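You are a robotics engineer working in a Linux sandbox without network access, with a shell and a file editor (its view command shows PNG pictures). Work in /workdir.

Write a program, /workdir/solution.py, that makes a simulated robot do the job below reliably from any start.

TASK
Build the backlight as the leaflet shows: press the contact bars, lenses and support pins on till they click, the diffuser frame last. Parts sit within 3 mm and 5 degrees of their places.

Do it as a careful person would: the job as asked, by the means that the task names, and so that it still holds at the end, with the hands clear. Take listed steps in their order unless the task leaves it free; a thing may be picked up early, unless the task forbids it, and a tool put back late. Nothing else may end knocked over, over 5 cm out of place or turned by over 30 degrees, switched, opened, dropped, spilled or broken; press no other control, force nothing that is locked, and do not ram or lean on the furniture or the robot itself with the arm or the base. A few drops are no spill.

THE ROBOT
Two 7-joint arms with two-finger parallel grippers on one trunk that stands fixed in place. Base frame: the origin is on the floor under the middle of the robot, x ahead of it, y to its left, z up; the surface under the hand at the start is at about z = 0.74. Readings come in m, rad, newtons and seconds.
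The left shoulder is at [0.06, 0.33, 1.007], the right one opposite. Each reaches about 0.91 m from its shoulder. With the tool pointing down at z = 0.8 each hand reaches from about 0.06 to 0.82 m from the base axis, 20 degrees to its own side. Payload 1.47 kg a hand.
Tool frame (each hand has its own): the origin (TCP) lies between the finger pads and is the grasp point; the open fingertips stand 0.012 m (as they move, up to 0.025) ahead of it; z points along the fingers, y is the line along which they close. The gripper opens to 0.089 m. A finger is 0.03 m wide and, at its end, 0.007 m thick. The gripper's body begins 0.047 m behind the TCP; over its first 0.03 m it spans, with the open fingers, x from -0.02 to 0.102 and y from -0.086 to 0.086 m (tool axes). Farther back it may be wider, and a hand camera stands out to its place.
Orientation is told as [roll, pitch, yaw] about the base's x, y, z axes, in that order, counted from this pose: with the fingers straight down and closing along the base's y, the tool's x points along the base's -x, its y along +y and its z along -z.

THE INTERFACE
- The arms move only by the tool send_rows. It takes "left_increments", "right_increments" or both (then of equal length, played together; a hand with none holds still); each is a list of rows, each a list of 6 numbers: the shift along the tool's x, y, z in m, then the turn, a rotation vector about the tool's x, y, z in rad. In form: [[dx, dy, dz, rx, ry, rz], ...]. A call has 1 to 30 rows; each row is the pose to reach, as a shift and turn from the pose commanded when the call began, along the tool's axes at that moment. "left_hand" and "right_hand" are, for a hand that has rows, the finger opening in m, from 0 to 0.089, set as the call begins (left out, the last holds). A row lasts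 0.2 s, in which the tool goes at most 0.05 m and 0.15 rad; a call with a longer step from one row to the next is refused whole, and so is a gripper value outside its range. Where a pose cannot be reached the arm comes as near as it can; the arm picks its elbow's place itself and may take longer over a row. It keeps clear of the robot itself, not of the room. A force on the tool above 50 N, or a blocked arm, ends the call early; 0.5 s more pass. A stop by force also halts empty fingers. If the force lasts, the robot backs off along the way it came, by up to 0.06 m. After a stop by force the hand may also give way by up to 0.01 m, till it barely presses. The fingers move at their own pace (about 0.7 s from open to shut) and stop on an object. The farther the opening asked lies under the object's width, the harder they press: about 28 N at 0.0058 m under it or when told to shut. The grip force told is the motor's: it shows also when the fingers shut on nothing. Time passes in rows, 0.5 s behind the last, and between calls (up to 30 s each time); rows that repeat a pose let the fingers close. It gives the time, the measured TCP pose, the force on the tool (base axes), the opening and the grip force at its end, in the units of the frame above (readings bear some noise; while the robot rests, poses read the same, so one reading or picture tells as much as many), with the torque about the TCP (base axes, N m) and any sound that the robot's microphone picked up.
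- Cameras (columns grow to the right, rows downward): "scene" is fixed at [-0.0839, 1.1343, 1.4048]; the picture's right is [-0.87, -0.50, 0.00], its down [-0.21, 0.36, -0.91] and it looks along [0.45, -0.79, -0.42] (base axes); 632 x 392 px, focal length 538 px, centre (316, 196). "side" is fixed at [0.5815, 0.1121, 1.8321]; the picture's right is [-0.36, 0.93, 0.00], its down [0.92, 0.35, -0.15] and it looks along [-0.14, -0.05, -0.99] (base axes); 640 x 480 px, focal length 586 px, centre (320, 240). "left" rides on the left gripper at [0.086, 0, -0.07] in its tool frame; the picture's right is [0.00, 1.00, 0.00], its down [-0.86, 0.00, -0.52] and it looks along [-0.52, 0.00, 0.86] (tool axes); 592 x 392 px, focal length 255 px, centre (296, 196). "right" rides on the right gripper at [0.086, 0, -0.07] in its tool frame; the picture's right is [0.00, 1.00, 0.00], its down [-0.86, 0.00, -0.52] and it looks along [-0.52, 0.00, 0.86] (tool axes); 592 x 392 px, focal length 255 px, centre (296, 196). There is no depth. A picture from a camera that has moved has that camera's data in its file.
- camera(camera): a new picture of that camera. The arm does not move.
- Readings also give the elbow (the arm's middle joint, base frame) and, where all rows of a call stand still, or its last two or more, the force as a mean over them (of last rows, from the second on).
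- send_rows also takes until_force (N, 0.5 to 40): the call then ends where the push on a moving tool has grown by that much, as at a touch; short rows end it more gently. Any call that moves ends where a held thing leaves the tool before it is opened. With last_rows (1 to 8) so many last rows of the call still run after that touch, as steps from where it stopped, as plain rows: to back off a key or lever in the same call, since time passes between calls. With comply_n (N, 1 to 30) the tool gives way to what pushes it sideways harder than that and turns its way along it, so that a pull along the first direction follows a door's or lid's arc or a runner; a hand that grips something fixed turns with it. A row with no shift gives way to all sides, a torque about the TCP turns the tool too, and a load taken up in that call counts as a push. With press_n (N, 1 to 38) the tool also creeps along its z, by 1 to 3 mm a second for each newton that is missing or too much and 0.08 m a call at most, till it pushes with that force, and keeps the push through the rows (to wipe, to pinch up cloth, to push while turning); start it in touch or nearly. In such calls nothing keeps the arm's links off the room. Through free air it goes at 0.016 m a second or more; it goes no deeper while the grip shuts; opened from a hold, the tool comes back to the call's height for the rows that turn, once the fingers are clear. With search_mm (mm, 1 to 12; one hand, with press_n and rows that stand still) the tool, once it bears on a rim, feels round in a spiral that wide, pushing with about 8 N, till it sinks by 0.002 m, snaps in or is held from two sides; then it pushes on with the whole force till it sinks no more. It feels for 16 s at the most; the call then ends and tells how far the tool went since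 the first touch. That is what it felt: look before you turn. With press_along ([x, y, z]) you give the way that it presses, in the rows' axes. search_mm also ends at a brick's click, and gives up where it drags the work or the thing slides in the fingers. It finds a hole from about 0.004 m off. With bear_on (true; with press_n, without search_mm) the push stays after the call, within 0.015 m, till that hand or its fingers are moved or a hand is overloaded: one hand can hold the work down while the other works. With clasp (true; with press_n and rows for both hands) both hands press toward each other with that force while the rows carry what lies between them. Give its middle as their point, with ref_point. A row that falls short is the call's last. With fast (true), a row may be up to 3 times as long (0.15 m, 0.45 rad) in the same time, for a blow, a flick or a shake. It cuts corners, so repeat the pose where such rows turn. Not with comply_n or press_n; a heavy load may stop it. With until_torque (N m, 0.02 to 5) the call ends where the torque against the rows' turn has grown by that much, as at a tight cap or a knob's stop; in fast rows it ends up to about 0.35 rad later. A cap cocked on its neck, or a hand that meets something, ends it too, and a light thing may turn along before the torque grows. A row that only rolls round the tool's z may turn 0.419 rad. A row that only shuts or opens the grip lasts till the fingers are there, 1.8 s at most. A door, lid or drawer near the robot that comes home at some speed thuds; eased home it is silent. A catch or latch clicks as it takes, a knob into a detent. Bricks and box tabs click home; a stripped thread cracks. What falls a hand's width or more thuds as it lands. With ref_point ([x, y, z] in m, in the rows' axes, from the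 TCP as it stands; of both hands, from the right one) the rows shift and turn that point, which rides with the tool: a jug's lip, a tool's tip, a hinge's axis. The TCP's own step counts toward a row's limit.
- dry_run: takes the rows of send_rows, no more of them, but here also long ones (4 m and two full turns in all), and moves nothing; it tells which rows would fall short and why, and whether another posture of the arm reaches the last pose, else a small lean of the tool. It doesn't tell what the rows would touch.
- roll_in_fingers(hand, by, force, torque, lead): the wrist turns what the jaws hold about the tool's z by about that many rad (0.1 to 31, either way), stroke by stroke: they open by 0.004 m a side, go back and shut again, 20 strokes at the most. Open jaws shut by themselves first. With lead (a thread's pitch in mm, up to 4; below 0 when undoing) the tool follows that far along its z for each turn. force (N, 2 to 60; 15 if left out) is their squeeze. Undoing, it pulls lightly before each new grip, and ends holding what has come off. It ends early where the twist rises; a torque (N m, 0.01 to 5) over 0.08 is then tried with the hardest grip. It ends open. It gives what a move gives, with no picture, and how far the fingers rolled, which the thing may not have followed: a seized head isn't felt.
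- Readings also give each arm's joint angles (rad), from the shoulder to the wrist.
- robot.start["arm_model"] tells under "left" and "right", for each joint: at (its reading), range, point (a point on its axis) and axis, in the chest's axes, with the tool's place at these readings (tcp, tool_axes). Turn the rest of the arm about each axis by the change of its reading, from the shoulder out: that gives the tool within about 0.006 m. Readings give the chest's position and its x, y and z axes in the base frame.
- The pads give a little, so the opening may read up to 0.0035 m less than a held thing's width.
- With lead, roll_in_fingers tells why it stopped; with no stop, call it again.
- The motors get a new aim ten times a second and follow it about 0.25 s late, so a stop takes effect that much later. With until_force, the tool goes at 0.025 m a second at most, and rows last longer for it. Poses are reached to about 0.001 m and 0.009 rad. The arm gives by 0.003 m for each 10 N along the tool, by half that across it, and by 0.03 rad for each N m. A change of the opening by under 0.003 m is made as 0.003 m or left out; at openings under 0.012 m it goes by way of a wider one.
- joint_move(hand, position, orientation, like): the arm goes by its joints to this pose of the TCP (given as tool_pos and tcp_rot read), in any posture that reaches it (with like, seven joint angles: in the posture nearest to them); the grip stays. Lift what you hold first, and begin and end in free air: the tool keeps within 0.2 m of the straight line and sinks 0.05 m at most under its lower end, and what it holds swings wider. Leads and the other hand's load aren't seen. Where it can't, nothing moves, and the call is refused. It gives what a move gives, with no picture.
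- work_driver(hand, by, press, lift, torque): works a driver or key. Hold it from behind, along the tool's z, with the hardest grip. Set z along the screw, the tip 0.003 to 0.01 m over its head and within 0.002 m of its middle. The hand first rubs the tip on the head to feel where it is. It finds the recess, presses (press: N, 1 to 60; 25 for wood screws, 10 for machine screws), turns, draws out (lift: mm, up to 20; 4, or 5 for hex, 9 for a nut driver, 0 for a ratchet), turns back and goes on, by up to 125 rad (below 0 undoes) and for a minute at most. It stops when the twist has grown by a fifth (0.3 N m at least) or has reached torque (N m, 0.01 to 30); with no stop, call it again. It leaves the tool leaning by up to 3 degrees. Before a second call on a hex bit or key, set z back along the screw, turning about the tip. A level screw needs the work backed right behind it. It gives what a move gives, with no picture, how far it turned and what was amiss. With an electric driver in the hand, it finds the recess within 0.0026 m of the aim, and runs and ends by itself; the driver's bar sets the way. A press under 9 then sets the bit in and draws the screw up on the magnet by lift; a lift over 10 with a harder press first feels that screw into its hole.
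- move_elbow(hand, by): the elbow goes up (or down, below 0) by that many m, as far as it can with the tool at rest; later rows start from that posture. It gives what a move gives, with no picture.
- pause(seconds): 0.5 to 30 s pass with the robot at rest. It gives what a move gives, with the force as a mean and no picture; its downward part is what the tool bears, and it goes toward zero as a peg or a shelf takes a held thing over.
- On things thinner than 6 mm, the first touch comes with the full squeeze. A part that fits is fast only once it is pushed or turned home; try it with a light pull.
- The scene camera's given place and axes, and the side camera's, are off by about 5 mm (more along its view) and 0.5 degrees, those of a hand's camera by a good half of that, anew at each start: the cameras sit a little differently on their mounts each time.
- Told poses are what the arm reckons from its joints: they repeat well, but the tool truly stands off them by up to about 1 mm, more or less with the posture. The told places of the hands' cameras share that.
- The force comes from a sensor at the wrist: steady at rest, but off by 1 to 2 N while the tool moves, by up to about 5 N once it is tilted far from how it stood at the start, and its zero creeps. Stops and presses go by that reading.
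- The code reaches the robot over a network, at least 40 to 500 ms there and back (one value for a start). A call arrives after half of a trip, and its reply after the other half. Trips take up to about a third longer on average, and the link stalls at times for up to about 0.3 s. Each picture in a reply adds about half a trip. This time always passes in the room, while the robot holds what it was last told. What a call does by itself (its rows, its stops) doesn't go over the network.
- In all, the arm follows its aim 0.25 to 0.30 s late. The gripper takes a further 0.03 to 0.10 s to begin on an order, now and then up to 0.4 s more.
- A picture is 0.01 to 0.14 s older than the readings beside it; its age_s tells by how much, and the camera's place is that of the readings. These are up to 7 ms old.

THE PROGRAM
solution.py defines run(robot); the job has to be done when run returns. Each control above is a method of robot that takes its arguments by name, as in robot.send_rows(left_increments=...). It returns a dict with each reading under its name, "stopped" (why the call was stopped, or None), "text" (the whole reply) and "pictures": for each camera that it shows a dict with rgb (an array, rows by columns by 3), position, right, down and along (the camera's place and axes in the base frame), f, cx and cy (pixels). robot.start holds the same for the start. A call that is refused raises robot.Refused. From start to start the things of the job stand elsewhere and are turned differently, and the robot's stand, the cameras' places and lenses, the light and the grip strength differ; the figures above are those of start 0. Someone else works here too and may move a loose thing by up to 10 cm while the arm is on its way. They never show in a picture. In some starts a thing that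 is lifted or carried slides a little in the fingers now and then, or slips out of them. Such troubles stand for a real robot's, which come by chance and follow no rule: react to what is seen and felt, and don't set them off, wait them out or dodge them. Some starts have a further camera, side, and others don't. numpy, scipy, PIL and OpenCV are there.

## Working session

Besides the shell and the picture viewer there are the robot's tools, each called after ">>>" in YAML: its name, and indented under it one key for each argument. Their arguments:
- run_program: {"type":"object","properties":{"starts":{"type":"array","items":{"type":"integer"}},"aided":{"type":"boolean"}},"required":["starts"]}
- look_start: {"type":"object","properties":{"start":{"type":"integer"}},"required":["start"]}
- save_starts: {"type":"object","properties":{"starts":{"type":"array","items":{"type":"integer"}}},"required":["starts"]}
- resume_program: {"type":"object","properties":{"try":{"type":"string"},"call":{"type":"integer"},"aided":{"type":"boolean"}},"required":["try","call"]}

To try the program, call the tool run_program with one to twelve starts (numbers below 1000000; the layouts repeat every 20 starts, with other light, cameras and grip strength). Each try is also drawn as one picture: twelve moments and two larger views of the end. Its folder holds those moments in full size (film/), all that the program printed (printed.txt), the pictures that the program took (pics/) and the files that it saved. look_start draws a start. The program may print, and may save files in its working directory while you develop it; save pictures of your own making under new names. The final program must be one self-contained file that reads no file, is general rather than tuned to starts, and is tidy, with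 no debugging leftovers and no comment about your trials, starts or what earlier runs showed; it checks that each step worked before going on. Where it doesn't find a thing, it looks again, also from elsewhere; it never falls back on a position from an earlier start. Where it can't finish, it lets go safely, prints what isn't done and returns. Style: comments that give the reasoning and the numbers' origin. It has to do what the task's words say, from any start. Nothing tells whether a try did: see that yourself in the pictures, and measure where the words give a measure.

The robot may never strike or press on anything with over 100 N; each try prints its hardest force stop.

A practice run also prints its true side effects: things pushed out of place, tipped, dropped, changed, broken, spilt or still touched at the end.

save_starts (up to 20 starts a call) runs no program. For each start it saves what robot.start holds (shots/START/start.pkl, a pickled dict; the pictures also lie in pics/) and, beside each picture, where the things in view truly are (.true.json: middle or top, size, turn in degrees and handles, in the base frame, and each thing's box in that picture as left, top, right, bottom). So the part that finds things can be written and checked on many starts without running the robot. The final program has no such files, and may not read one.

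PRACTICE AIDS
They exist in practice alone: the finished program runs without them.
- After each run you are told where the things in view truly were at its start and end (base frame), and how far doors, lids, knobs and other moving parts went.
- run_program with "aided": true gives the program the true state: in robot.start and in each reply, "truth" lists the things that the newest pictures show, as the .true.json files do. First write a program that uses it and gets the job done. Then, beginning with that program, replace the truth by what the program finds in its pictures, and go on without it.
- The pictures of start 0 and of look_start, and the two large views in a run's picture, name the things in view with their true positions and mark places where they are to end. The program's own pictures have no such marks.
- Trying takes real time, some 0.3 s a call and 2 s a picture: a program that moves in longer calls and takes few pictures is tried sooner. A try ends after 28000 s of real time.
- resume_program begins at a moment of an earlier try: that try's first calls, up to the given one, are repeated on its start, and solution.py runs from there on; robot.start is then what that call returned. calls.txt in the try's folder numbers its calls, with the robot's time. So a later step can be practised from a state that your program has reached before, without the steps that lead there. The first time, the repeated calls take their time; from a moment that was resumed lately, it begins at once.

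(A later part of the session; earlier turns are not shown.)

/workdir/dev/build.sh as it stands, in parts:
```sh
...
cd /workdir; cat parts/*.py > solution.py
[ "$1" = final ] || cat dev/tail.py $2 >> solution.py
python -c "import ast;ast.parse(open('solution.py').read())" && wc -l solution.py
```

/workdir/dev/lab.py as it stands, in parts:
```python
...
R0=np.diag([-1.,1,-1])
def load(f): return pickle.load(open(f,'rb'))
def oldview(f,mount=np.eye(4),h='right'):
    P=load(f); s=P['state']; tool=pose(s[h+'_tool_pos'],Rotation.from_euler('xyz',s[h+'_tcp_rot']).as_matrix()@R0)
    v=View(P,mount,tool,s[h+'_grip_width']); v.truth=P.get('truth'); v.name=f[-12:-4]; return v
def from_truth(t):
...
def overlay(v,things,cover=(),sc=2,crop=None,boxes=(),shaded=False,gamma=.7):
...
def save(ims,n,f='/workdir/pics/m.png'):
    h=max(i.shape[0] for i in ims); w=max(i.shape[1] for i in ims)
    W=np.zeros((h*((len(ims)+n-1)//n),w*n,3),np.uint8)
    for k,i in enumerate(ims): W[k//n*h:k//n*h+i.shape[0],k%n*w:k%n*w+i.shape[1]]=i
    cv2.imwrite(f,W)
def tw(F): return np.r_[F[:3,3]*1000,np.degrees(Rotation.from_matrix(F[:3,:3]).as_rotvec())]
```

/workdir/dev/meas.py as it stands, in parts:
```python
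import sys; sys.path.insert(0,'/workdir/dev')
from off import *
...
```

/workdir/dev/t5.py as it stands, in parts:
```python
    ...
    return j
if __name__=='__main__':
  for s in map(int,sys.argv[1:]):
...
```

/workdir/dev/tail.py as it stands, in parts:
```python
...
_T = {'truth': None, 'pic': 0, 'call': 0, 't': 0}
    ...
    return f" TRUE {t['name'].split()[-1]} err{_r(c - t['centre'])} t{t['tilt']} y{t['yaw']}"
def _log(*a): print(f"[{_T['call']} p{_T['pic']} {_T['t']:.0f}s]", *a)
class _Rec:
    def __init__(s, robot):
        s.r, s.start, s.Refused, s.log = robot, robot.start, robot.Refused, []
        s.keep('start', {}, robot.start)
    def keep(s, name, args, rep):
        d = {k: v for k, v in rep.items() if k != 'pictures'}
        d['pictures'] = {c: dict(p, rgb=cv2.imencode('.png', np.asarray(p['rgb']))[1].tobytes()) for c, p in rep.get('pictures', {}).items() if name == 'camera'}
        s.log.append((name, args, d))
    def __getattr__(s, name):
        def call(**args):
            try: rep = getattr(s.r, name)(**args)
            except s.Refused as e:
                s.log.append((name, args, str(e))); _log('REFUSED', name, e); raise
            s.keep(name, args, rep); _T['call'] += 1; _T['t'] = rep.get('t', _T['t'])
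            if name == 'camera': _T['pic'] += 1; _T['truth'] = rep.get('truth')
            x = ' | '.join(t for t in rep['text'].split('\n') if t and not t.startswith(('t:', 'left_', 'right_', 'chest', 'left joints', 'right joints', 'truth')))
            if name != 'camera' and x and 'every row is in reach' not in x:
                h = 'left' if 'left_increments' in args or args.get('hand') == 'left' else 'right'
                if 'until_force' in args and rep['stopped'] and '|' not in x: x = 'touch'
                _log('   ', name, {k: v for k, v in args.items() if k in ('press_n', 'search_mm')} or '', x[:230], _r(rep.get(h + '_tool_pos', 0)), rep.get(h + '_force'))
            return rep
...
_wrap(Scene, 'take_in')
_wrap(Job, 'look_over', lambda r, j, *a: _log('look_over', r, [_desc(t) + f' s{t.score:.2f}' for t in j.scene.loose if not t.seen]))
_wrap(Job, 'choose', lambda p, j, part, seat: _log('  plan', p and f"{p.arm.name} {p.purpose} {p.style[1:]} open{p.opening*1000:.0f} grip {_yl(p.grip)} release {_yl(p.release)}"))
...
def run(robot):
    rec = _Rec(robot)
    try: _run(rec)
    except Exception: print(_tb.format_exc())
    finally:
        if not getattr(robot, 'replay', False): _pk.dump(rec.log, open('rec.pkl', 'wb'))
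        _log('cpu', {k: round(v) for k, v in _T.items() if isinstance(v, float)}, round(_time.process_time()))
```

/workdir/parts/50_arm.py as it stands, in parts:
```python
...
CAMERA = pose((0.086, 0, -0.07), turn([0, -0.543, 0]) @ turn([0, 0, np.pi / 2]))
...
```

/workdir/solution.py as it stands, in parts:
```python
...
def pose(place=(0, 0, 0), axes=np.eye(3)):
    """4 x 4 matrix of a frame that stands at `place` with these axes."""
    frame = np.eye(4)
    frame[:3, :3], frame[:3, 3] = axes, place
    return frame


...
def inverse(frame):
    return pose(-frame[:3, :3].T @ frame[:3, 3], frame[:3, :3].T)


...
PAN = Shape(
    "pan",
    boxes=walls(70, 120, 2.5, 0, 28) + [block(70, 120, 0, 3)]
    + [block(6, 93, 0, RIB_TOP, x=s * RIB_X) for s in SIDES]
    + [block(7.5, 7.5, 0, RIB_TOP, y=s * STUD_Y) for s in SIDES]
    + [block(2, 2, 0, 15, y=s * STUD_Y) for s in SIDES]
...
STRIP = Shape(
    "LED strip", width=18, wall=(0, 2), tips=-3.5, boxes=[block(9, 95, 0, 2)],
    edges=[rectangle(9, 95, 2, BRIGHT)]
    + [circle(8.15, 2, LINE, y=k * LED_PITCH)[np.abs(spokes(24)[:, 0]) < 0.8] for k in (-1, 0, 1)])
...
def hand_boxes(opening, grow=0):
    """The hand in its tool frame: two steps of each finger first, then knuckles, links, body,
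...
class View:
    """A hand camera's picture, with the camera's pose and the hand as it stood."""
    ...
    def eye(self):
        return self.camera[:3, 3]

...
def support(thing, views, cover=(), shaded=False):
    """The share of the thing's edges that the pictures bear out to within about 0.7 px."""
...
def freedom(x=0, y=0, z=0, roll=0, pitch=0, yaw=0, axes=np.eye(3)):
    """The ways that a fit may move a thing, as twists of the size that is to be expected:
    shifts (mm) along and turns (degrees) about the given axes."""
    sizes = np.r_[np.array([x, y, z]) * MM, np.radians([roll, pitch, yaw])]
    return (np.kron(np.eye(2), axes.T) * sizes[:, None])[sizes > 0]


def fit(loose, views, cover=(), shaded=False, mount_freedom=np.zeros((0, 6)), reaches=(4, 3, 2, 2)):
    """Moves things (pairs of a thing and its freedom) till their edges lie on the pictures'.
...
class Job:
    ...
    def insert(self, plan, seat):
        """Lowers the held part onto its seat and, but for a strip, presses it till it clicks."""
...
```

>>> run_program:
  starts: [23,30]
  aided: true

```text
start 23: the program ran to its end; ended at 152 s after 107 calls; force stops 0; side effects: none; picture: runs/011_start23/film.png
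truly, at the start (base frame, m): led strip middle [0.306, -0.095, 0.761], turned -90.0 degrees; led strip middle [0.354, -0.095, 0.761], turned -90.0 degrees; led lens middle [0.473, -0.295, 0.754], turned -90.0 degrees; led lens middle [0.473, -0.35, 0.754], turned -90.0 degrees; led lens middle [0.563, -0.351, 0.754], turned 89.0 degrees; led lens middle [0.317, -0.316, 0.754], turned 131.0 degrees; led lens middle [0.563, -0.469, 0.754], turned -27.0 degrees; led lens middle [0.528, -0.405, 0.754], turned -90.0 degrees; support pin middle [0.403, -0.31, 0.759], turned -90.0 degrees; contact bar middle [0.33, 0.225, 0.755], turned -90.0 degrees; support pin middle [0.434, -0.338, 0.757], turned 39.0 degrees; contact bar middle [0.33, 0.155, 0.755], turned -90.0 degrees; diffuser frame middle [0.483, 0.193, 0.761], turned -90.0 degrees; backlight work board middle [0.428, -0.075, 0.766], turned -90.0 degrees; backlight pan middle [0.473, -0.095, 0.764], turned -90.0 degrees; backlight leaflet middle [0.737, -0.059, 0.873], turned -84.0 degrees
truly, at the end (base frame, m): led strip middle [0.441, -0.094, 0.762], turned -90.0 degrees; led strip middle [0.506, -0.094, 0.762], turned -90.0 degrees; led lens middle [0.473, -0.35, 0.754], turned -90.0 degrees; led lens middle [0.563, -0.351, 0.754], turned 89.0 degrees; led lens middle [0.317, -0.316, 0.754], turned 131.0 degrees; led lens middle [0.563, -0.469, 0.754], turned -27.0 degrees; led lens middle [0.528, -0.405, 0.754], turned -90.0 degrees; support pin middle [0.403, -0.31, 0.759], turned -90.0 degrees; contact bar middle [0.33, 0.225, 0.755], turned -90.0 degrees; support pin middle [0.435, -0.341, 0.757], turned -64.0 degrees; contact bar middle [0.33, 0.155, 0.755], turned -90.0 degrees; diffuser frame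 middle [0.483, 0.193, 0.761], turned -90.0 degrees; backlight pan middle [0.473, -0.094, 0.764], turned -90.0 degrees; backlight work board middle [0.428, -0.075, 0.766], turned -90.0 degrees
1] t0 h0.2  TRUE strip err[-2.3, -0.1, -0.9] t0 y-90.0
[78 p18 119s] confirm bar [328.3, 160.6, 752.8] t0 h89.6 -> bar [327.6, 155.4, 753.4] t0 h90.1 s0.82  TRUE bar err[-2.4, 0.4, -1.6] t0 y-90.0
[78 p18 119s]   plan None
Setback: no grip fits the contact bar where it lies.
[81 p19 124s] confirm bar [327.5, 226.6, 753.0] t0 h-89.8 -> bar [327.5, 224.1, 754.8] t0 h-90.1 s0.77  TRUE bar err[-2.5, -0.9, -0.2] t0 y-90.0
[81 p19 124s]   plan None
Setback: no grip fits the contact bar where it lies.
[84 p20 127s] confirm bar [327.6, 155.4, 753.4] t0 h90.1 -> bar [327.1, 154.4, 754.3] t0 h90.3 s0.60  TRUE bar err[-2.9, -0.6, -0.7] t0 y-90.0
[84 p20 127s]   plan None
Setback: no grip fits the contact bar where it lies.
[87 p21 130s] confirm bar [327.5, 224.1, 754.8] t0 h-90.1 -> bar [327.6, 224.4, 755.1] t0 h-89.8 s0.57  TRUE bar err[-2.4, -0.6, 0.1] t0 y-90.0
[87 p21 130s]   plan None
Setback: no grip fits the contact bar where it lies.
[90 p22 133s] confirm bar [327.1, 154.4, 754.3] t0 h90.3 -> bar [327.3, 155.0, 753.9] t0 h90.1 s0.86  TRUE bar err[-2.7, 0.0, -1.1] t0 y-90.0
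[90 p22 133s]   plan None
Setback: no grip fits the contact bar where it lies.
[93 p23 136s] confirm bar [327.6, 224.4, 755.1] t0 h-89.8 -> bar [327.4, 224.4, 754.0] t0 h-89.9 s0.81  TRUE bar err[-2.6, -0.6, -1.0] t0 y-90.0
[93 p23 136s]   plan None
Setback: no grip fits the contact bar where it lies.
[96 p24 139s] confirm bar [327.3, 155.0, 753.9] t0 h90.1 -> bar [327.3, 155.1, 753.5] t0 h90.1 s0.88  TRUE bar err[-2.7, 0.1, -1.5] t0 y-90.0
[96 p24 139s]   plan None
Setback: no grip fits the contact bar where it lies.
[99 p25 142s] confirm bar [327.4, 224.4, 754.0] t0 h-89.9 -> bar [327.2, 224.9, 753.8] t0 h-89.8 s0.88  TRUE bar err[-2.8, -0.1, -1.2] t0 y-90.0
[99 p25 142s]   plan None
Setback: no grip fits the contact bar where it lies.
[102 p26 145s] confirm bar [327.3, 155.1, 753.5] t0 h90.1 -> bar [328.0, 155.5, 753.6] t0 h90.1 s0.82  TRUE bar err[-2.0, 0.5, -1.4] t0 y-90.0
[102 p26 145s]   plan None
Setback: no grip fits the contact bar where it lies.
[105 p27 148s] confirm bar [327.2, 224.9, 753.8] t0 h-89.8 -> bar [327.6, 225.4, 753.3] t0 h-90.0 s0.85  TRUE bar err[-2.4, 0.4, -1.7] t0 y-90.0
[105 p27 148s]   plan None
Setback: no grip fits the contact bar where it lies.
Not done: the contact bar can't be fitted.
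[107 p27 152s] cpu {'t': 152, 'calibrate': 4, 'get_ready': 6, 'take_in': 31, 'confirm': 0, 'choose': 0, 'refit': 0, 'lower': 0, 'pick': 0, 'fit_held': 0, 'check_seat': 0} 39

start 30: the program ran to its end; ended at 218 s after 162 calls; force stops 0; side effects: none; picture: runs/011_start30/film.png
truly, at the start (base frame, m): led strip middle [0.306, -0.095, 0.761], turned -90.0 degrees; led strip middle [0.354, -0.095, 0.761], turned -90.0 degrees; led lens middle [0.473, -0.295, 0.754], turned -90.0 degrees; led lens middle [0.473, -0.35, 0.754], turned -90.0 degrees; led lens middle [0.341, -0.389, 0.754], turned -138.0 degrees; led lens middle [0.437, -0.289, 0.754], turned -34.0 degrees; led lens middle [0.564, -0.375, 0.754], turned 180.0 degrees; led lens middle [0.528, -0.405, 0.754], turned -90.0 degrees; support pin middle [0.403, -0.31, 0.759], turned -90.0 degrees; contact bar middle [0.33, 0.225, 0.755], turned -90.0 degrees; support pin middle [0.403, -0.38, 0.759], turned -90.0 degrees; contact bar middle [0.33, 0.155, 0.755], turned -90.0 degrees; diffuser frame middle [0.483, 0.193, 0.761], turned -90.0 degrees; backlight work board middle [0.428, -0.075, 0.766], turned -90.0 degrees; backlight pan middle [0.473, -0.095, 0.764], turned -90.0 degrees; backlight leaflet middle [0.739, -0.012, 0.873], turned -81.0 degrees
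truly, at the end (base frame, m): led strip middle [0.307, -0.096, 0.761], turned -89.0 degrees; led strip middle [0.365, -0.096, 0.761], turned -90.0 degrees; led lens middle [0.473, -0.295, 0.754], turned -90.0 degrees; led lens middle [0.473, -0.35, 0.754], turned -90.0 degrees; led lens middle [0.341, -0.389, 0.754], turned -138.0 degrees; led lens middle [0.437, -0.289, 0.754], turned -34.0 degrees; led lens middle [0.564, -0.375, 0.754], turned 180.0 degrees; led lens middle [0.528, -0.405, 0.754], turned -90.0 degrees; support pin middle [0.403, -0.31, 0.759], turned -90.0 degrees; contact bar middle [0.33, 0.225, 0.755], turned -90.0 degrees; support pin middle [0.403, -0.38, 0.759], turned -90.0 degrees; contact bar middle [0.33, 0.155, 0.755], turned -90.0 degrees; diffuser frame middle [0.483, 0.193, 0.761], turned -90.0 degrees; backlight pan middle [0.473, -0.095, 0.764], turned -90.0 degrees; backlight work board middle [0.428, -0.075, 0.766], turned -90.0 degrees
90.0
[140 p26 186s]     send_rows  head pan, tilt: [-0.169, 1.016] [355.6, -95.2, 809.0] [-0.2, -0.3, 0.2]
[141 p26 187s]     send_rows  head pan, tilt: [-0.169, 1.016] [356.3, -96.5, 810.3] [0.0, -0.3, 0.4]
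[142 p26 188s]     send_rows  head pan, tilt: [-0.169, 1.014] [356.0, -94.4, 809.8] [0.2, -0.4, 0.3]
[143 p26 189s]     send_rows  head pan, tilt: [-0.169, 1.014] [355.9, -95.8, 810.0] [-0.1, -0.1, 0.0]
[144 p26 192s]     send_rows  head pan, tilt: [-0.169, 1.016] [355.8, -95.7, 784.3] [-0.1, -0.1, 0.1]
[145 p26 194s]     send_rows  head pan, tilt: [-0.169, 1.014] [356.4, -96.6, 786.6] [-0.6, -0.5, 4.1]
[146 p26 195s]     send_rows  head pan, tilt: [-0.169, 1.014] [356.8, -96.8, 786.6] [-0.6, -1.2, 3.8]
[147 p26 196s]     send_rows  head pan, tilt: [-0.169, 1.014] [356.1, -95.9, 824.3] [0.0, -0.3, 0.0]
Setback: the fingers closed to 0.0 mm on the LED strip.
[149 p26 198s]     send_rows  head pan, tilt: [-0.169, 1.014] [356.3, -95.9, 864.0] [-0.2, 0.0, 0.0]
[150 p26 199s]     send_rows  head pan, tilt: [-0.169, 1.014] [354.8, -107.5, 863.7] [-0.2, -0.2, 0.0]
[151 p27 199s] confirm strip [356.3, -95.5, 764.2] t0 h0.7 -> strip [368.9, -95.1, 764.5] t0 h0.6 s0.92  TRUE strip err[-0.1, 0.9, 4.5] t0 y-90.0
[152 p27 199s]   plan left seat (0, 0, 0) open27 grip [369.0, -95.0, 785.0] yaw-269 lean0 release [506.0, -92.0, 785.0] yaw-270 lean0
[153 p27 202s]     send_rows  head pan, tilt: [-0.169, 1.014] [368.0, -94.7, 823.8] [-0.1, -0.4, 0.2]
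[154 p28 202s]   refit True strip [368.8, -95.1, 764.3] t0 h0.6  TRUE strip err[-0.2, 0.9, 4.3] t0 y-90.0
[155 p28 204s]     send_rows  head pan, tilt: [-0.169, 1.016] [368.2, -95.1, 809.1] [0.4, -0.3, 0.0]
[156 p28 204s]     send_rows  head pan, tilt: [-0.169, 1.016] [368.8, -94.9, 810.1] [0.1, -0.3, 0.2]
[157 p28 207s]     send_rows  head pan, tilt: [-0.169, 1.016] [368.2, -95.1, 784.7] [0.2, -0.2, 0.2]
[158 p28 209s]     send_rows  head pan, tilt: [-0.169, 1.014] [368.7, -95.9, 786.7] [0.2, 0.2, 4.2]
[159 p28 211s]     send_rows  head pan, tilt: [-0.169, 1.014] [368.5, -95.7, 786.9] [0.0, -0.3, 0.3]
[160 p28 212s]     send_rows  head pan, tilt: [-0.169, 1.014] [368.3, -95.4, 825.2] [0.3, -0.1, 0.0]
Setback: the fingers closed to 0.0 mm on the LED strip.
Not done: the LED strip can't be fitted.
[162 p28 218s]     send_rows  head pan, tilt: [-0.169, 1.016] [330.5, 439.1, 980.2] [0.0, -0.1, 0.1]
[162 p28 218s] cpu {'t': 218, 'calibrate': 4, 'get_ready': 6, 'take_in': 27, 'confirm': 0, 'choose': 0, 'refit': 0, 'lower': 0} 36
```

```bash
cd /workdir; for s in 23 30; do grep -v "head pan" runs/011_start$s/printed.txt | head -32 | cut -c1-330; echo; done
```

```text
[16 p5 20s] calib right [2.5, -0.0, -0.7, 0.1, 0.1, 0.1] pan [473.2, -94.8, 754.4, 0.0, 0.0, 0.2]  TRUE pan err[0.2, 0.2, 4.4] t0 y-90.0
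[31 p9 44s] calib left [-0.5, 0.7, -2.3, -0.2, -0.0, -0.0] pan [471.2, -95.2, 748.8, 0.0, 0.0, 0.2]  TRUE pan err[-1.8, -0.2, -1.2] t0 y-90.0
[31 p9 44s] leaflet [169.0, 26.9, 2.3, 3.1, -55.6, 5.9] True
[34 p10 62s] confirm strip [352.5, -94.9, 760.8] t0 h0.1 -> strip [352.5, -94.9, 760.2] t0 h0.1 s0.76  TRUE strip err[-1.5, 0.1, 0.2] t0 y-90.0
[35 p10 62s]   plan left seat (0, 0, 0) open27 grip [352.0, -95.0, 781.0] yaw-270 lean0 release [504.0, -95.0, 780.0] yaw-270 lean0
[37 p11 68s]   refit True strip [352.3, -95.4, 760.1] t0 h0.1  TRUE strip err[-1.7, -0.4, 0.1] t0 y-90.0
[43 p11 76s]   picked [0.5, -0.0, 20.9, 127.3, -127.3, -0.0] w 0.0181
[45 p12 78s]   held s0.79 [0.4, 1.4, 21.4, 127.1, -127.2, -0.4]  TRUE strip err[-1.3, -0.9, 1.1] t0 y-90.0 pan [471.1, -94.5, 749.7, 0.0, 0.0, 0.2]
[46 p12 79s]   lower from [504.4, -94.6, 775.2]
[47 p12 83s]     send_rows  touch [506.1, -94.3, 782.0] [-0.7, 0.2, 0.8]
[51 p13 87s] SEATED strip [504.4, -94.4, 760.9] t0 h0.1  TRUE strip err[-1.6, -0.4, -0.1] t0 y-90.0
[55 p14 90s] confirm strip [304.8, -94.9, 760.5] t0 h0.0 -> strip [304.0, -95.4, 760.5] t0 h0.1 s0.79  TRUE strip err[-2.0, -0.4, 0.5] t0 y-90.0
[56 p14 90s]   plan left seat (0, 0, 0) open27 grip [304.0, -95.0, 781.0] yaw-270 lean0 release [438.0, -95.0, 782.0] yaw-270 lean0
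[58 p15 94s]   refit True strip [304.3, -95.5, 760.3] t0 h0.1  TRUE strip err[-1.7, -0.5, 0.3] t0 y-90.0
[63 p15 101s]   picked [0.3, -0.0, 21.1, 127.3, -127.3, -0.0] w 0.0181
[65 p16 104s]   held s0.79 [-0.0, 1.0, 21.6, -127.2, 127.1, -0.3]  TRUE strip err[-1.6, -0.6, 0.0] t1 y-90.0 pan [471.6, -94.2, 749.6, 0.0, 0.0, 0.3]
[69 p16 107s]   lower from [438.6, -94.9, 776.3]
[70 p16 111s]     send_rows  touch [440.1, -94.5, 781.4] [-0.4, -0.1, 0.4]
[74 p17 115s] SEATED strip [438.7, -94.1, 760.1] t0 h0.2  TRUE strip err[-2.3, -0.1, -0.9] t0 y-90.0
[78 p18 119s] confirm bar [328.3, 160.6, 752.8] t0 h89.6 -> bar [327.6, 155.4, 753.4] t0 h90.1 s0.82  TRUE bar err[-2.4, 0.4, -1.6] t0 y-90.0
[78 p18 119s]   plan None
Setback: no grip fits the contact bar where it lies.
[81 p19 124s] confirm bar [327.5, 226.6, 753.0] t0 h-89.8 -> bar [327.5, 224.1, 754.8] t0 h-90.1 s0.77  TRUE bar err[-2.5, -0.9, -0.2] t0 y-90.0
[81 p19 124s]   plan None
Setback: no grip fits the contact bar where it lies.
[84 p20 127s] confirm bar [327.6, 155.4, 753.4] t0 h90.1 -> bar [327.1, 154.4, 754.3] t0 h90.3 s0.60  TRUE bar err[-2.9, -0.6, -0.7] t0 y-90.0
[84 p20 127s]   plan None
Setback: no grip fits the contact bar where it lies.
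[87 p21 130s] confirm bar [327.5, 224.1, 754.8] t0 h-90.1 -> bar [327.6, 224.4, 755.1] t0 h-89.8 s0.57  TRUE bar err[-2.4, -0.6, 0.1] t0 y-90.0
[87 p21 130s]   plan None
Setback: no grip fits the contact bar where it lies.
[90 p22 133s] confirm bar [327.1, 154.4, 754.3] t0 h90.3 -> bar [327.3, 155.0, 753.9] t0 h90.1 s0.86  TRUE bar err[-2.7, 0.0, -1.1] t0 y-90.0

[16 p5 19s] calib right [2.2, 1.0, -1.0, 0.1, -0.1, -0.1] pan [472.8, -94.1, 753.0, 0.0, 0.0, 0.2]  TRUE pan err[-0.2, 0.9, 3.0] t0 y-90.0
[31 p9 44s] calib left [-2.7, 2.3, -0.4, -0.2, -0.1, 0.1] pan [472.7, -92.6, 753.3, 0.0, 0.0, 0.4]  TRUE pan err[-0.3, 2.4, 3.3] t0 y-90.0
[31 p9 44s] leaflet [170.6, 66.2, -3.8, 4.3, -55.6, 8.1] True
[34 p10 62s] confirm strip [353.9, -92.8, 765.0] t0 h0.4 -> strip [354.7, -92.8, 764.6] t0 h0.4 s0.91  TRUE strip err[0.7, 2.2, 4.6] t0 y-90.0
[35 p10 62s]   plan left seat (0, 0, 0) open27 grip [355.0, -93.0, 785.0] yaw-270 lean0 release [506.0, -92.0, 785.0] yaw-270 lean0
[37 p11 68s]   refit True strip [353.9, -94.4, 764.5] t0 h0.5  TRUE strip err[-0.1, 0.6, 4.5] t0 y-90.0
Setback: the fingers closed to 0.0 mm on the LED strip.
[47 p12 80s] confirm strip [306.9, -93.2, 764.6] t0 h0.5 -> strip [306.2, -93.9, 764.5] t0 h0.5 s0.92  TRUE strip err[0.2, 1.1, 4.5] t0 y-90.0
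[48 p12 80s]   plan left seat (0, 0, 0) open27 grip [306.0, -94.0, 785.0] yaw-270 lean0 release [506.0, -92.0, 785.0] yaw-270 lean0
[50 p13 83s]   refit True strip [306.5, -93.6, 764.0] t0 h0.5  TRUE strip err[0.5, 1.4, 4.0] t0 y-90.0
Setback: the fingers closed to 0.0 mm on the LED strip.
[62 p14 98s] confirm strip [353.8, -93.8, 764.5] t0 h0.7 -> strip [354.0, -94.2, 764.4] t0 h0.7 s0.92  TRUE strip err[-0.0, 0.8, 4.4] t0 y-90.0
[63 p14 98s]   plan left seat (0, 0, 0) open27 grip [354.0, -94.0, 785.0] yaw-269 lean0 release [506.0, -92.0, 785.0] yaw-270 lean0
[65 p15 101s]   refit True strip [354.1, -93.7, 764.1] t0 h0.8  TRUE strip err[0.1, 1.3, 4.1] t0 y-90.0
Setback: the fingers closed to 0.0 mm on the LED strip.
[76 p16 113s] confirm strip [299.7, -95.6, 764.5] t0 h1.2 -> strip [299.3, -95.1, 764.6] t0 h1.1 s0.92  TRUE strip err[0.3, 0.9, 4.6] t0 y-89.0
[77 p16 113s]   plan left seat (0, 0, 0) open27 grip [299.0, -95.0, 785.0] yaw-269 lean0 release [506.0, -92.0, 785.0] yaw-270 lean0
[79 p17 116s]   refit True strip [299.3, -95.2, 764.1] t0 h1.1  TRUE strip err[0.3, 0.8, 4.1] t0 y-89.0
Setback: the fingers closed to 0.0 mm on the LED strip.
[91 p18 130s] confirm strip [353.2, -94.0, 764.5] t0 h0.8 -> strip [353.5, -94.5, 764.5] t0 h0.9 s0.91  TRUE strip err[0.5, 0.5, 4.5] t0 y-90.0
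[92 p18 130s]   plan left seat (0, 0, 0) open27 grip [354.0, -94.0, 785.0] yaw-269 lean0 release [506.0, -92.0, 785.0] yaw-270 lean0
[94 p19 133s]   refit True strip [353.5, -94.0, 764.1] t0 h1.0  TRUE strip err[0.5, 1.0, 4.1] t0 y-90.0
Setback: the fingers closed to 0.0 mm on the LED strip.
[103 p20 145s] confirm strip [296.0, -96.5, 764.4] t0 h1.3 -> strip [295.3, -96.1, 764.1] t0 h1.2 s0.91  TRUE strip err[-0.7, 0.9, 4.1] t0 y-89.0
[104 p20 145s]   plan left seat (0, 0, 0) open27 grip [295.0, -96.0, 785.0] yaw-269 lean0 release [506.0, -92.0, 785.0] yaw-270 lean0
[106 p21 148s]   refit True strip [295.6, -95.7, 764.1] t0 h1.2  TRUE strip err[-0.4, 1.3, 4.1] t0 y-89.0
Setback: the fingers closed to 0.0 mm on the LED strip.
[118 p22 162s] confirm strip [358.7, -94.9, 764.1] t0 h0.8 -> strip [359.0, -95.1, 764.5] t0 h0.9 s0.92  TRUE strip err[-0.0, 0.9, 4.5] t0 y-90.0
[119 p22 162s]   plan left seat (0, 0, 0) open27 grip [359.0, -95.0, 785.0] yaw-269 lean0 release [506.0, -92.0, 785.0] yaw-270 lean0
[121 p23 166s]   refit True strip [359.3, -95.3, 764.1] t0 h0.9  TRUE strip err[0.3, 0.7, 4.1] t0 y-90.0
Setback: the fingers closed to 0.0 mm on the LED strip.
[133 p24 179s] confirm strip [307.3, -95.9, 764.4] t0 h1.2 -> strip [307.0, -96.3, 764.9] t0 h1.1 s0.92  TRUE strip err[0.0, -0.3, 4.9] t0 y-89.0
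```

```bash
cd /workdir; python - <<'E'
s=open('dev/tail.py').read()
s=s.replace('''def _log(*a): print(f"[{_T['call']} p{_T['pic']} {_T['t']:.0f}s]", *a)''','''import builtins as _b
_L = []
def _log(*a): _L.append(f"[{_T['call']} p{_T['pic']} {_T['t']:.0f}s] " + ' '.join(map(str, a)))
def print(*a): _log(*a); _b.print(_L[-1][:150] if 'Traceback' not in _L[-1] else _L[-1][-700:])''')
s=s.replace("'right joints', 'truth')","'right joints', 'truth', 'head pan')")
s=s.replace('''        if not getattr(robot, 'replay', False): _pk.dump(rec.log, open('rec.pkl', 'wb'))
''','')
s+='''        if not getattr(robot, 'replay', False): _pk.dump(rec.log, open('rec.pkl', 'wb')); open('log.txt', 'w').write('\\n'.join(_L) + '\\n')
'''
open('dev/tail.py','w').write(s)
E
cat >> dev/lab.py <<'E'
def rundir(r): return sorted(glob.glob(f'/workdir/runs/{r}*'))[0] if not os.path.isdir(r) else r
def decode(rep):
    rep=dict(rep); rep['pictures']={c:dict(p,rgb=cv2.imdecode(np.frombuffer(p['rgb'],np.uint8),-1)) for c,p in rep['pictures'].items()}; return rep
def recviews(r,mounts={}):
    """all pictures of a try; index = picture number - 1"""
    R={}; out=[]
    for name,args,rep in load(rundir(r)+'/rec.pkl'):
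        if isinstance(rep,str): continue
        R.update(rep)
        if name=='camera':
            h=args['camera']; tool=pose(R[h+'_tool_pos'],Rotation.from_euler('xyz',R[h+'_tcp_rot']).as_matrix()@R0)
            v=View(decode(rep)['pictures'][h],mounts.get(h,np.eye(4)),tool,R[h+'_grip_width']); v.truth=rep.get('truth'); v.h=h; v.w=R[h+'_grip_width']; v.name=f'p{len(out)+1}'; out.append(v)
    return out
class End(BaseException): pass
class Replay:
    replay=True
    class Refused(Exception): pass
    def __init__(s,r,stop=10**9): s.log=load(rundir(r)+'/rec.pkl'); s.start=s.log[0][2]; s.k=1; s.stop=stop
    def __getattr__(s,name):
        def call(**a):
            if s.k>=len(s.log) or s.k>s.stop: raise End('end')
            n,args,rep=s.log[s.k]
            if n!=name: raise End(f'diverged at {s.k}: {name} vs {n}')
            s.k+=1
            if isinstance(rep,str): raise s.Refused(rep)
            return decode(rep)
        return call
def replay(r,stop=10**9,patch=None):
    """runs the try's own solution.py on its recorded replies; gives its namespace, with the job as J"""
    N={'__name__':'x'}; exec(open(rundir(r)+'/solution.py').read(),N); N['_wrap'](N['Job'],'__init__',lambda _,j,*a:N.update(J=j))
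    if patch: patch(N)
    try: N['run'](Replay(r,stop))
    except End as e: print(e)
    return N
E
cat > dev/t6.py <<'E'
from lab import *
sets=[]
for s in(26,29,32,37):
    D=f'../runs/006_start{s}/'; sets.append((f'{s}r',[oldview(D+n+'.pkl') for n in('c0','c1','c2','c3','c4','s2')]))
for r in('011_start23','011_start30'):
    V=recviews(r); sets+= [(r[-2:]+'r',V[1:5]),(r[-2:]+'l',V[5:9])]
ims=[];M={}
for name,vs in sets:
    tr={(t['name'],tuple(t['centre'])):t for v in vs for t in v.truth}
    T=[x for x in map(from_truth,tr.values()) if x and x.shape in(PAN,STRIP)]
    for x in T: x.frame[2,3]=.75 if x.shape is PAN else .759
    fit([(x,freedom(.3,.3,.05 if x.shape is PAN else 1,yaw=.3)) for x in T],vs,[x.solid for x in T if x.shape is PAN],mount_freedom=freedom(3,3,3,.4,.4,.4),reaches=(8,8,6,4,3,2,2))
    m=inverse(vs[0].told)@vs[0].camera; M[name]=m; print(name,tw(m),[round(support(x,vs),2) for x in T],[round(x.frame[2,3]*1000,1) for x in T],'nominal',tw(inverse(vs[0].tool)@vs[0].told)[:3],vs[0].focal)
    v=vs[0]; im=overlay(v,[],sc=4,boxes=[(v.tool,hand_boxes(.0889)[:2])],gamma=.5); ims+=[im[820:1400,500:1000]]
pickle.dump((sets,M),open('/tmp/sets.pkl','wb'))
save(ims,4)
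E
cd dev; python t6.py; cat > /tmp/r.py <<'E'
import sys; sys.path.insert(0,'/workdir/dev')
from lab import *
N=replay('011_start23',78); print([N['_desc'](t)+f' {t.score:.2f}' for t in N['J'].scene.loose])
E
python /tmp/r.py | tail -1
```

```text
Traceback (most recent call last):
  File "/workdir/dev/t6.py", line 6, in <module>
    V=recviews(r); sets+= [(r[-2:]+'r',V[1:5]),(r[-2:]+'l',V[5:9])]
  File "/workdir/dev/lab.py", line 48, in recviews
    for name,args,rep in load(rundir(r)+'/rec.pkl'):
                         ~~~~^^^^^^^^^^^^^^^^^^^^^^
  File "/workdir/dev/lab.py", line 5, in load
    def load(f): return pickle.load(open(f,'rb'))
                                    ~~~~^^^^^^^^
FileNotFoundError: [Errno 2] No such file or directory: '/workdir/runs/011_start23/rec.pkl'
Traceback (most recent call last):
  File "/tmp/r.py", line 3, in <module>
    N=replay('011_start23',78); print([N['_desc'](t)+f' {t.score:.2f}' for t in N['J'].scene.loose])
  File "/workdir/dev/lab.py", line 73, in replay
    try: N['run'](Replay(r,stop))
                  ~~~~~~^^^^^^^^
  File "/workdir/dev/lab.py", line 59, in __init__
    def __init__(s,r,stop=10**9): s.log=load(rundir(r)+'/rec.pkl'); s.start=s.log[0][2]; s.k=1; s.stop=stop
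                                        ~~~~^^^^^^^^^^^^^^^^^^^^^^
  File "/workdir/dev/lab.py", line 5, in load
    def load(f): return pickle.load(open(f,'rb'))
                                    ~~~~^^^^^^^^
FileNotFoundError: [Errno 2] No such file or directory: '/workdir/runs/011_start23/rec.pkl'
```

View /workdir/pics/m.png

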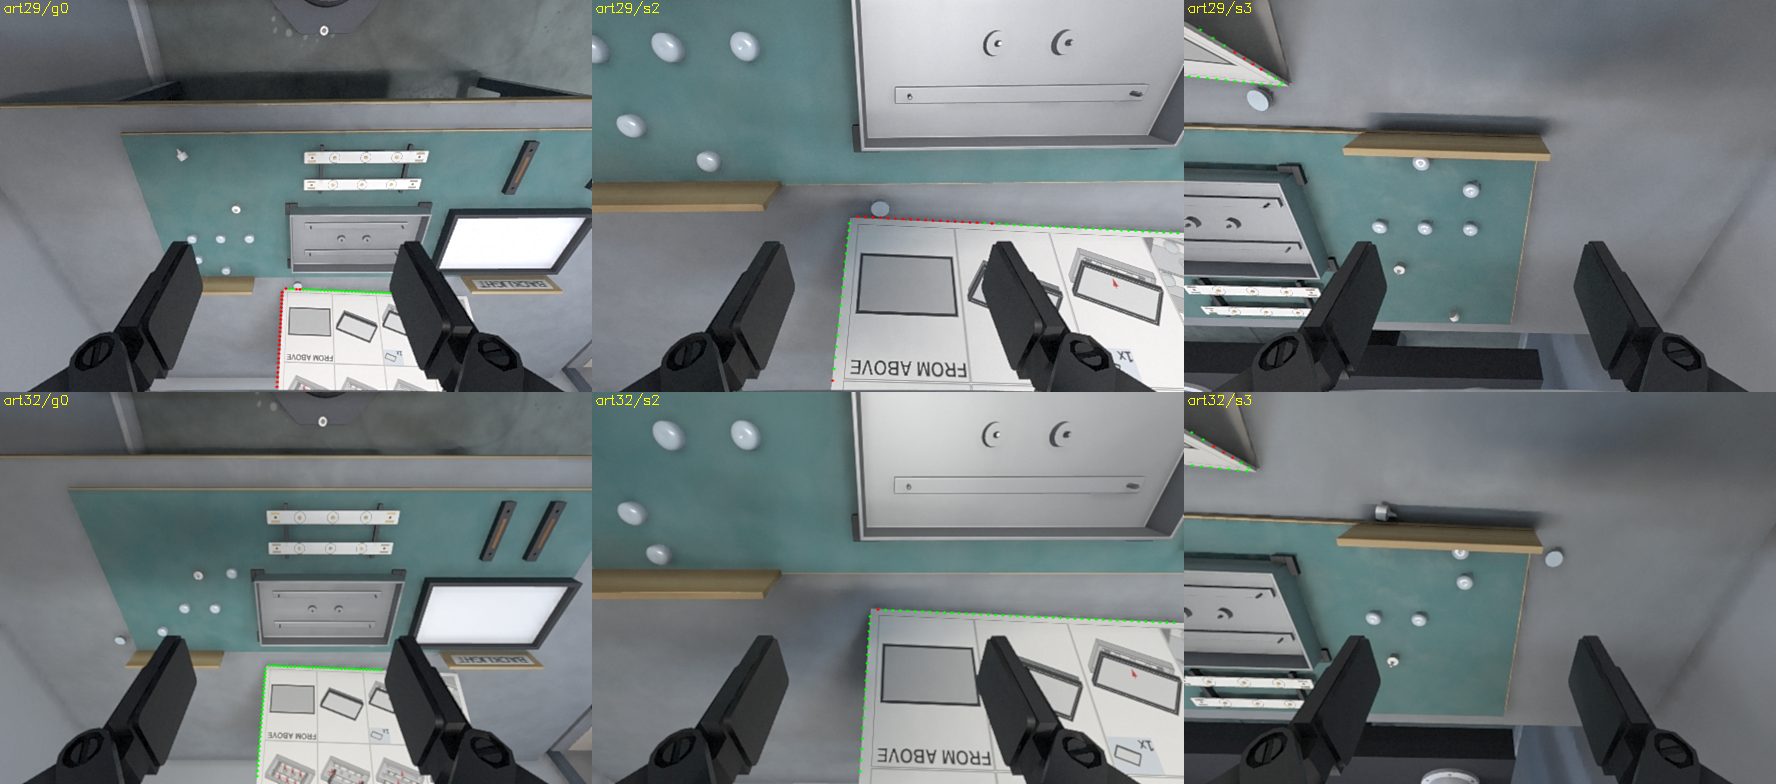

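```bash
cd /workdir; ls -la runs/011_start23 | head -20; ls runs/011_start23/pics | head -12; cat runs/011_start23/pics/*right.json | head -c 900; tail -3 runs/011_start23/printed.txt | cut -c1-200; ls -la runs/006_start29/*.pkl | head -2
```

```text
total 1424
drwxr-xr-x  4 agent agent    4096 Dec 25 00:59 .
drwxr-xr-x 16 agent agent    4096 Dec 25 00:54 ..
-rw-r--r--  1 agent agent    2053 Jan  1  1970 calls.txt
drwxr-xr-x  2 agent agent    4096 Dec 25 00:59 film
-rw-r--r--  1 agent agent 1335230 Jan  1  1970 film.png
drwxr-xr-x  2 agent agent    4096 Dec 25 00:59 pics
-rw-r--r--  1 agent agent    4433 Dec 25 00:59 printed.txt
-rw-r--r--  1 agent agent   90915 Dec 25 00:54 solution.py
000_left.json
000_left.png
000_right.json
000_right.png
000_scene.json
000_scene.png
000_side.json
000_side.png
005_right.json
005_right.png
008_right.json
008_right.png
{"position": [0.3088, -0.2412, 1.1222], "right": [-0.0013, 1.0, -0.0009], "down": [0.8557, 0.0017, 0.5175], "along": [0.5175, -0.0001, -0.8557], "f": 254.9, "cx": 296.0, "cy": 196.0, "age_s": 0.037}{"position": [0.2604, -0.0673, 1.1311], "right": [0.3881, 0.9216, -0.0012], "down": [0.7889, -0.3316, 0.5174], "along": [0.4766, -0.2017, -0.8557], "f": 254.9, "cx": 296.0, "cy": 196.0, "age_s": 0.013}{"position": [0.3067, -0.0538, 0.9677], "right": [0.3797, 0.9251, -0.0012], "down": [0.7909, -0.324, 0.519], "along": [0.4798, -0.198, -0.8548], "f": 254.9, "cx": 296.0, "cy": 196.0, "age_s": 0.013}{"position": [0.4561, 0.0084, 0.9673], "right": [0.9252, -0.3795, -0.0031], "down": [-0.3222, -0.79, 0.5216], "along": [-0.2004, -0.4816, -0.8532], "f": 254.9, "cx": 296.0, "cy": 196.0, "age_s": 0.034}{"position": [0.5177, -0.1406, 0.9678], "right": [-0.3777, -0.926, -0.0003], "down": [-0.7923, 0.323, Setback: no grip fits the contact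 bar where it lies.
Not done: the contact bar can't be fitted.
[107 p27 152s] cpu {'t': 152, 'calibrate': 4, 'get_ready': 6, 'take_in': 31, 'confirm': 0, 'choose': 0, 'refit': 0, 'lower': 0, 'pick': 0, 'fit_held': 0, 'check_seat': 0} 39
-rw-r--r-- 1 agent agent 699864 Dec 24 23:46 runs/006_start29/c0.pkl
-rw-r--r-- 1 agent agent 699864 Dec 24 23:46 runs/006_start29/c1.pkl
```

```bash
cd /workdir; python - <<'E'
s=open('dev/tail.py').read()
s=s.replace("dict(p, rgb=cv2.imencode('.png', np.asarray(p['rgb']))[1].tobytes())","dict(p, rgb=_T['pic'])")
s=s.replace("d = {k: v for k, v in rep.items() if k != 'pictures'}","d = {k: v for k, v in rep.items() if k != 'pictures' and (k != 'truth' or name in ('camera', 'start'))}\n        d['text'] = '\\n'.join(t for t in d['text'].split('\\n') if not t.startswith(('left_', 'right_', 'chest', 'truth')))")
s=s.replace("_pk.dump(rec.log, open('rec.pkl', 'wb'));","open('rec.pkl', 'wb').write(__import__('zlib').compress(_pk.dumps(rec.log)));")
open('dev/tail.py','w').write(s)
s=open('dev/lab.py').read()
s=s.replace('''def decode(rep):
    rep=dict(rep); rep['pictures']={c:dict(p,rgb=cv2.imdecode(np.frombuffer(p['rgb'],np.uint8),-1)) for c,p in rep['pictures'].items()}; return rep''','''import zlib
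def picfiles(r): return sorted((f for f in glob.glob(rundir(r)+'/pics/*.png') if not os.path.basename(f).startswith('000_')),key=lambda f:int(os.path.basename(f).split('_')[0]))
def loadrec(r): return pickle.loads(zlib.decompress(open(rundir(r)+'/rec.pkl','rb').read()))
def decode(rep,r):
    rep=dict(rep); rep['pictures']={c:dict(p,rgb=cv2.imread(picfiles(r)[p['rgb']])[:,:,::-1].copy()) for c,p in rep['pictures'].items()}; return rep
def jsonviews(r):
    out=[]
    for f in picfiles(r):
        P=json.load(open(f[:-3]+'json')); P['rgb']=cv2.imread(f)[:,:,::-1].copy(); v=View(P,np.eye(4),np.eye(4),.0889); v=View(P,np.eye(4),v.told@inverse(CAMERA),.088); v.name=f'p{len(out)+1}'; out.append(v)
    return out''')
s=s.replace("load(rundir(r)+'/rec.pkl')","loadrec(r)").replace("decode(rep)['pictures']","decode(rep,r)['pictures']").replace("return decode(rep)","return decode(rep,s.r)").replace("s.k=1;","s.k=1; s.r=r;")
open('dev/lab.py','w').write(s)
s=open('dev/t6.py').read()
s=s.replace("V=recviews(r);","V=jsonviews(r)\n    for v in V: v.truth=load('../runs/006_start29/g0.pkl')['truth'][:0]+[dict(name=n,centre=[x,-.095,.76],yaw=-90,tilt=0) for n,x in(('backlight pan',.473),('led strip',.306),('led strip',.354))]\n   ")
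open('dev/t6.py','w').write(s)
E
cd dev; python t6.py
```

```text
26r [-1.76 -0.89  6.91 -0.18  0.25 -0.12] [0.97, 0.95, 0.86] [np.float64(759.4), np.float64(759.4), np.float64(750.0)] nominal [ 86.25  -0.19 -70.27] 254.9
29r [-0.28 -0.37 -1.12  0.01 -0.19  0.19] [0.74, 0.71, 0.71] [np.float64(759.4), np.float64(759.5), np.float64(750.0)] nominal [ 87.98   0.78 -70.55] 254.9
32r [ 1.89 -0.57 -0.89  0.07  0.1   0.15] [0.8, 0.78, 0.76] [np.float64(759.5), np.float64(759.6), np.float64(750.0)] nominal [ 86.17   0.11 -70.21] 254.9
37r [-3.26  0.72 -1.7   0.24  0.03 -0.14] [0.69, 0.71, 0.74] [np.float64(759.0), np.float64(759.3), np.float64(750.0)] nominal [ 85.7   -0.44 -71.2 ] 254.9
23r [ 2.81 -2.28  3.09  0.07 -0.02  0.21] [0.86, 0.81, 0.83] [np.float64(750.0), np.float64(759.3), np.float64(759.4)] nominal [ 86.  -0. -70.] 254.9
23l [-0.01  1.62 -3.09 -0.07 -0.17  0.11] [0.8, 0.66, 0.67] [np.float64(750.0), np.float64(759.9), np.float64(759.8)] nominal [ 86.  -0. -70.] 254.9
30r [ 2.44 -0.41  1.61  0.14 -0.19 -0.01] [0.78, 0.63, 0.66] [np.float64(750.0), np.float64(759.4), np.float64(759.5)] nominal [ 86.  -0. -70.] 254.9
30l [-3.19  0.85  2.7  -0.16  0.    0.16] [0.62, 0.78, 0.73] [np.float64(750.0), np.float64(758.9), np.float64(758.9)] nominal [ 86.   0. -70.] 254.9
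```

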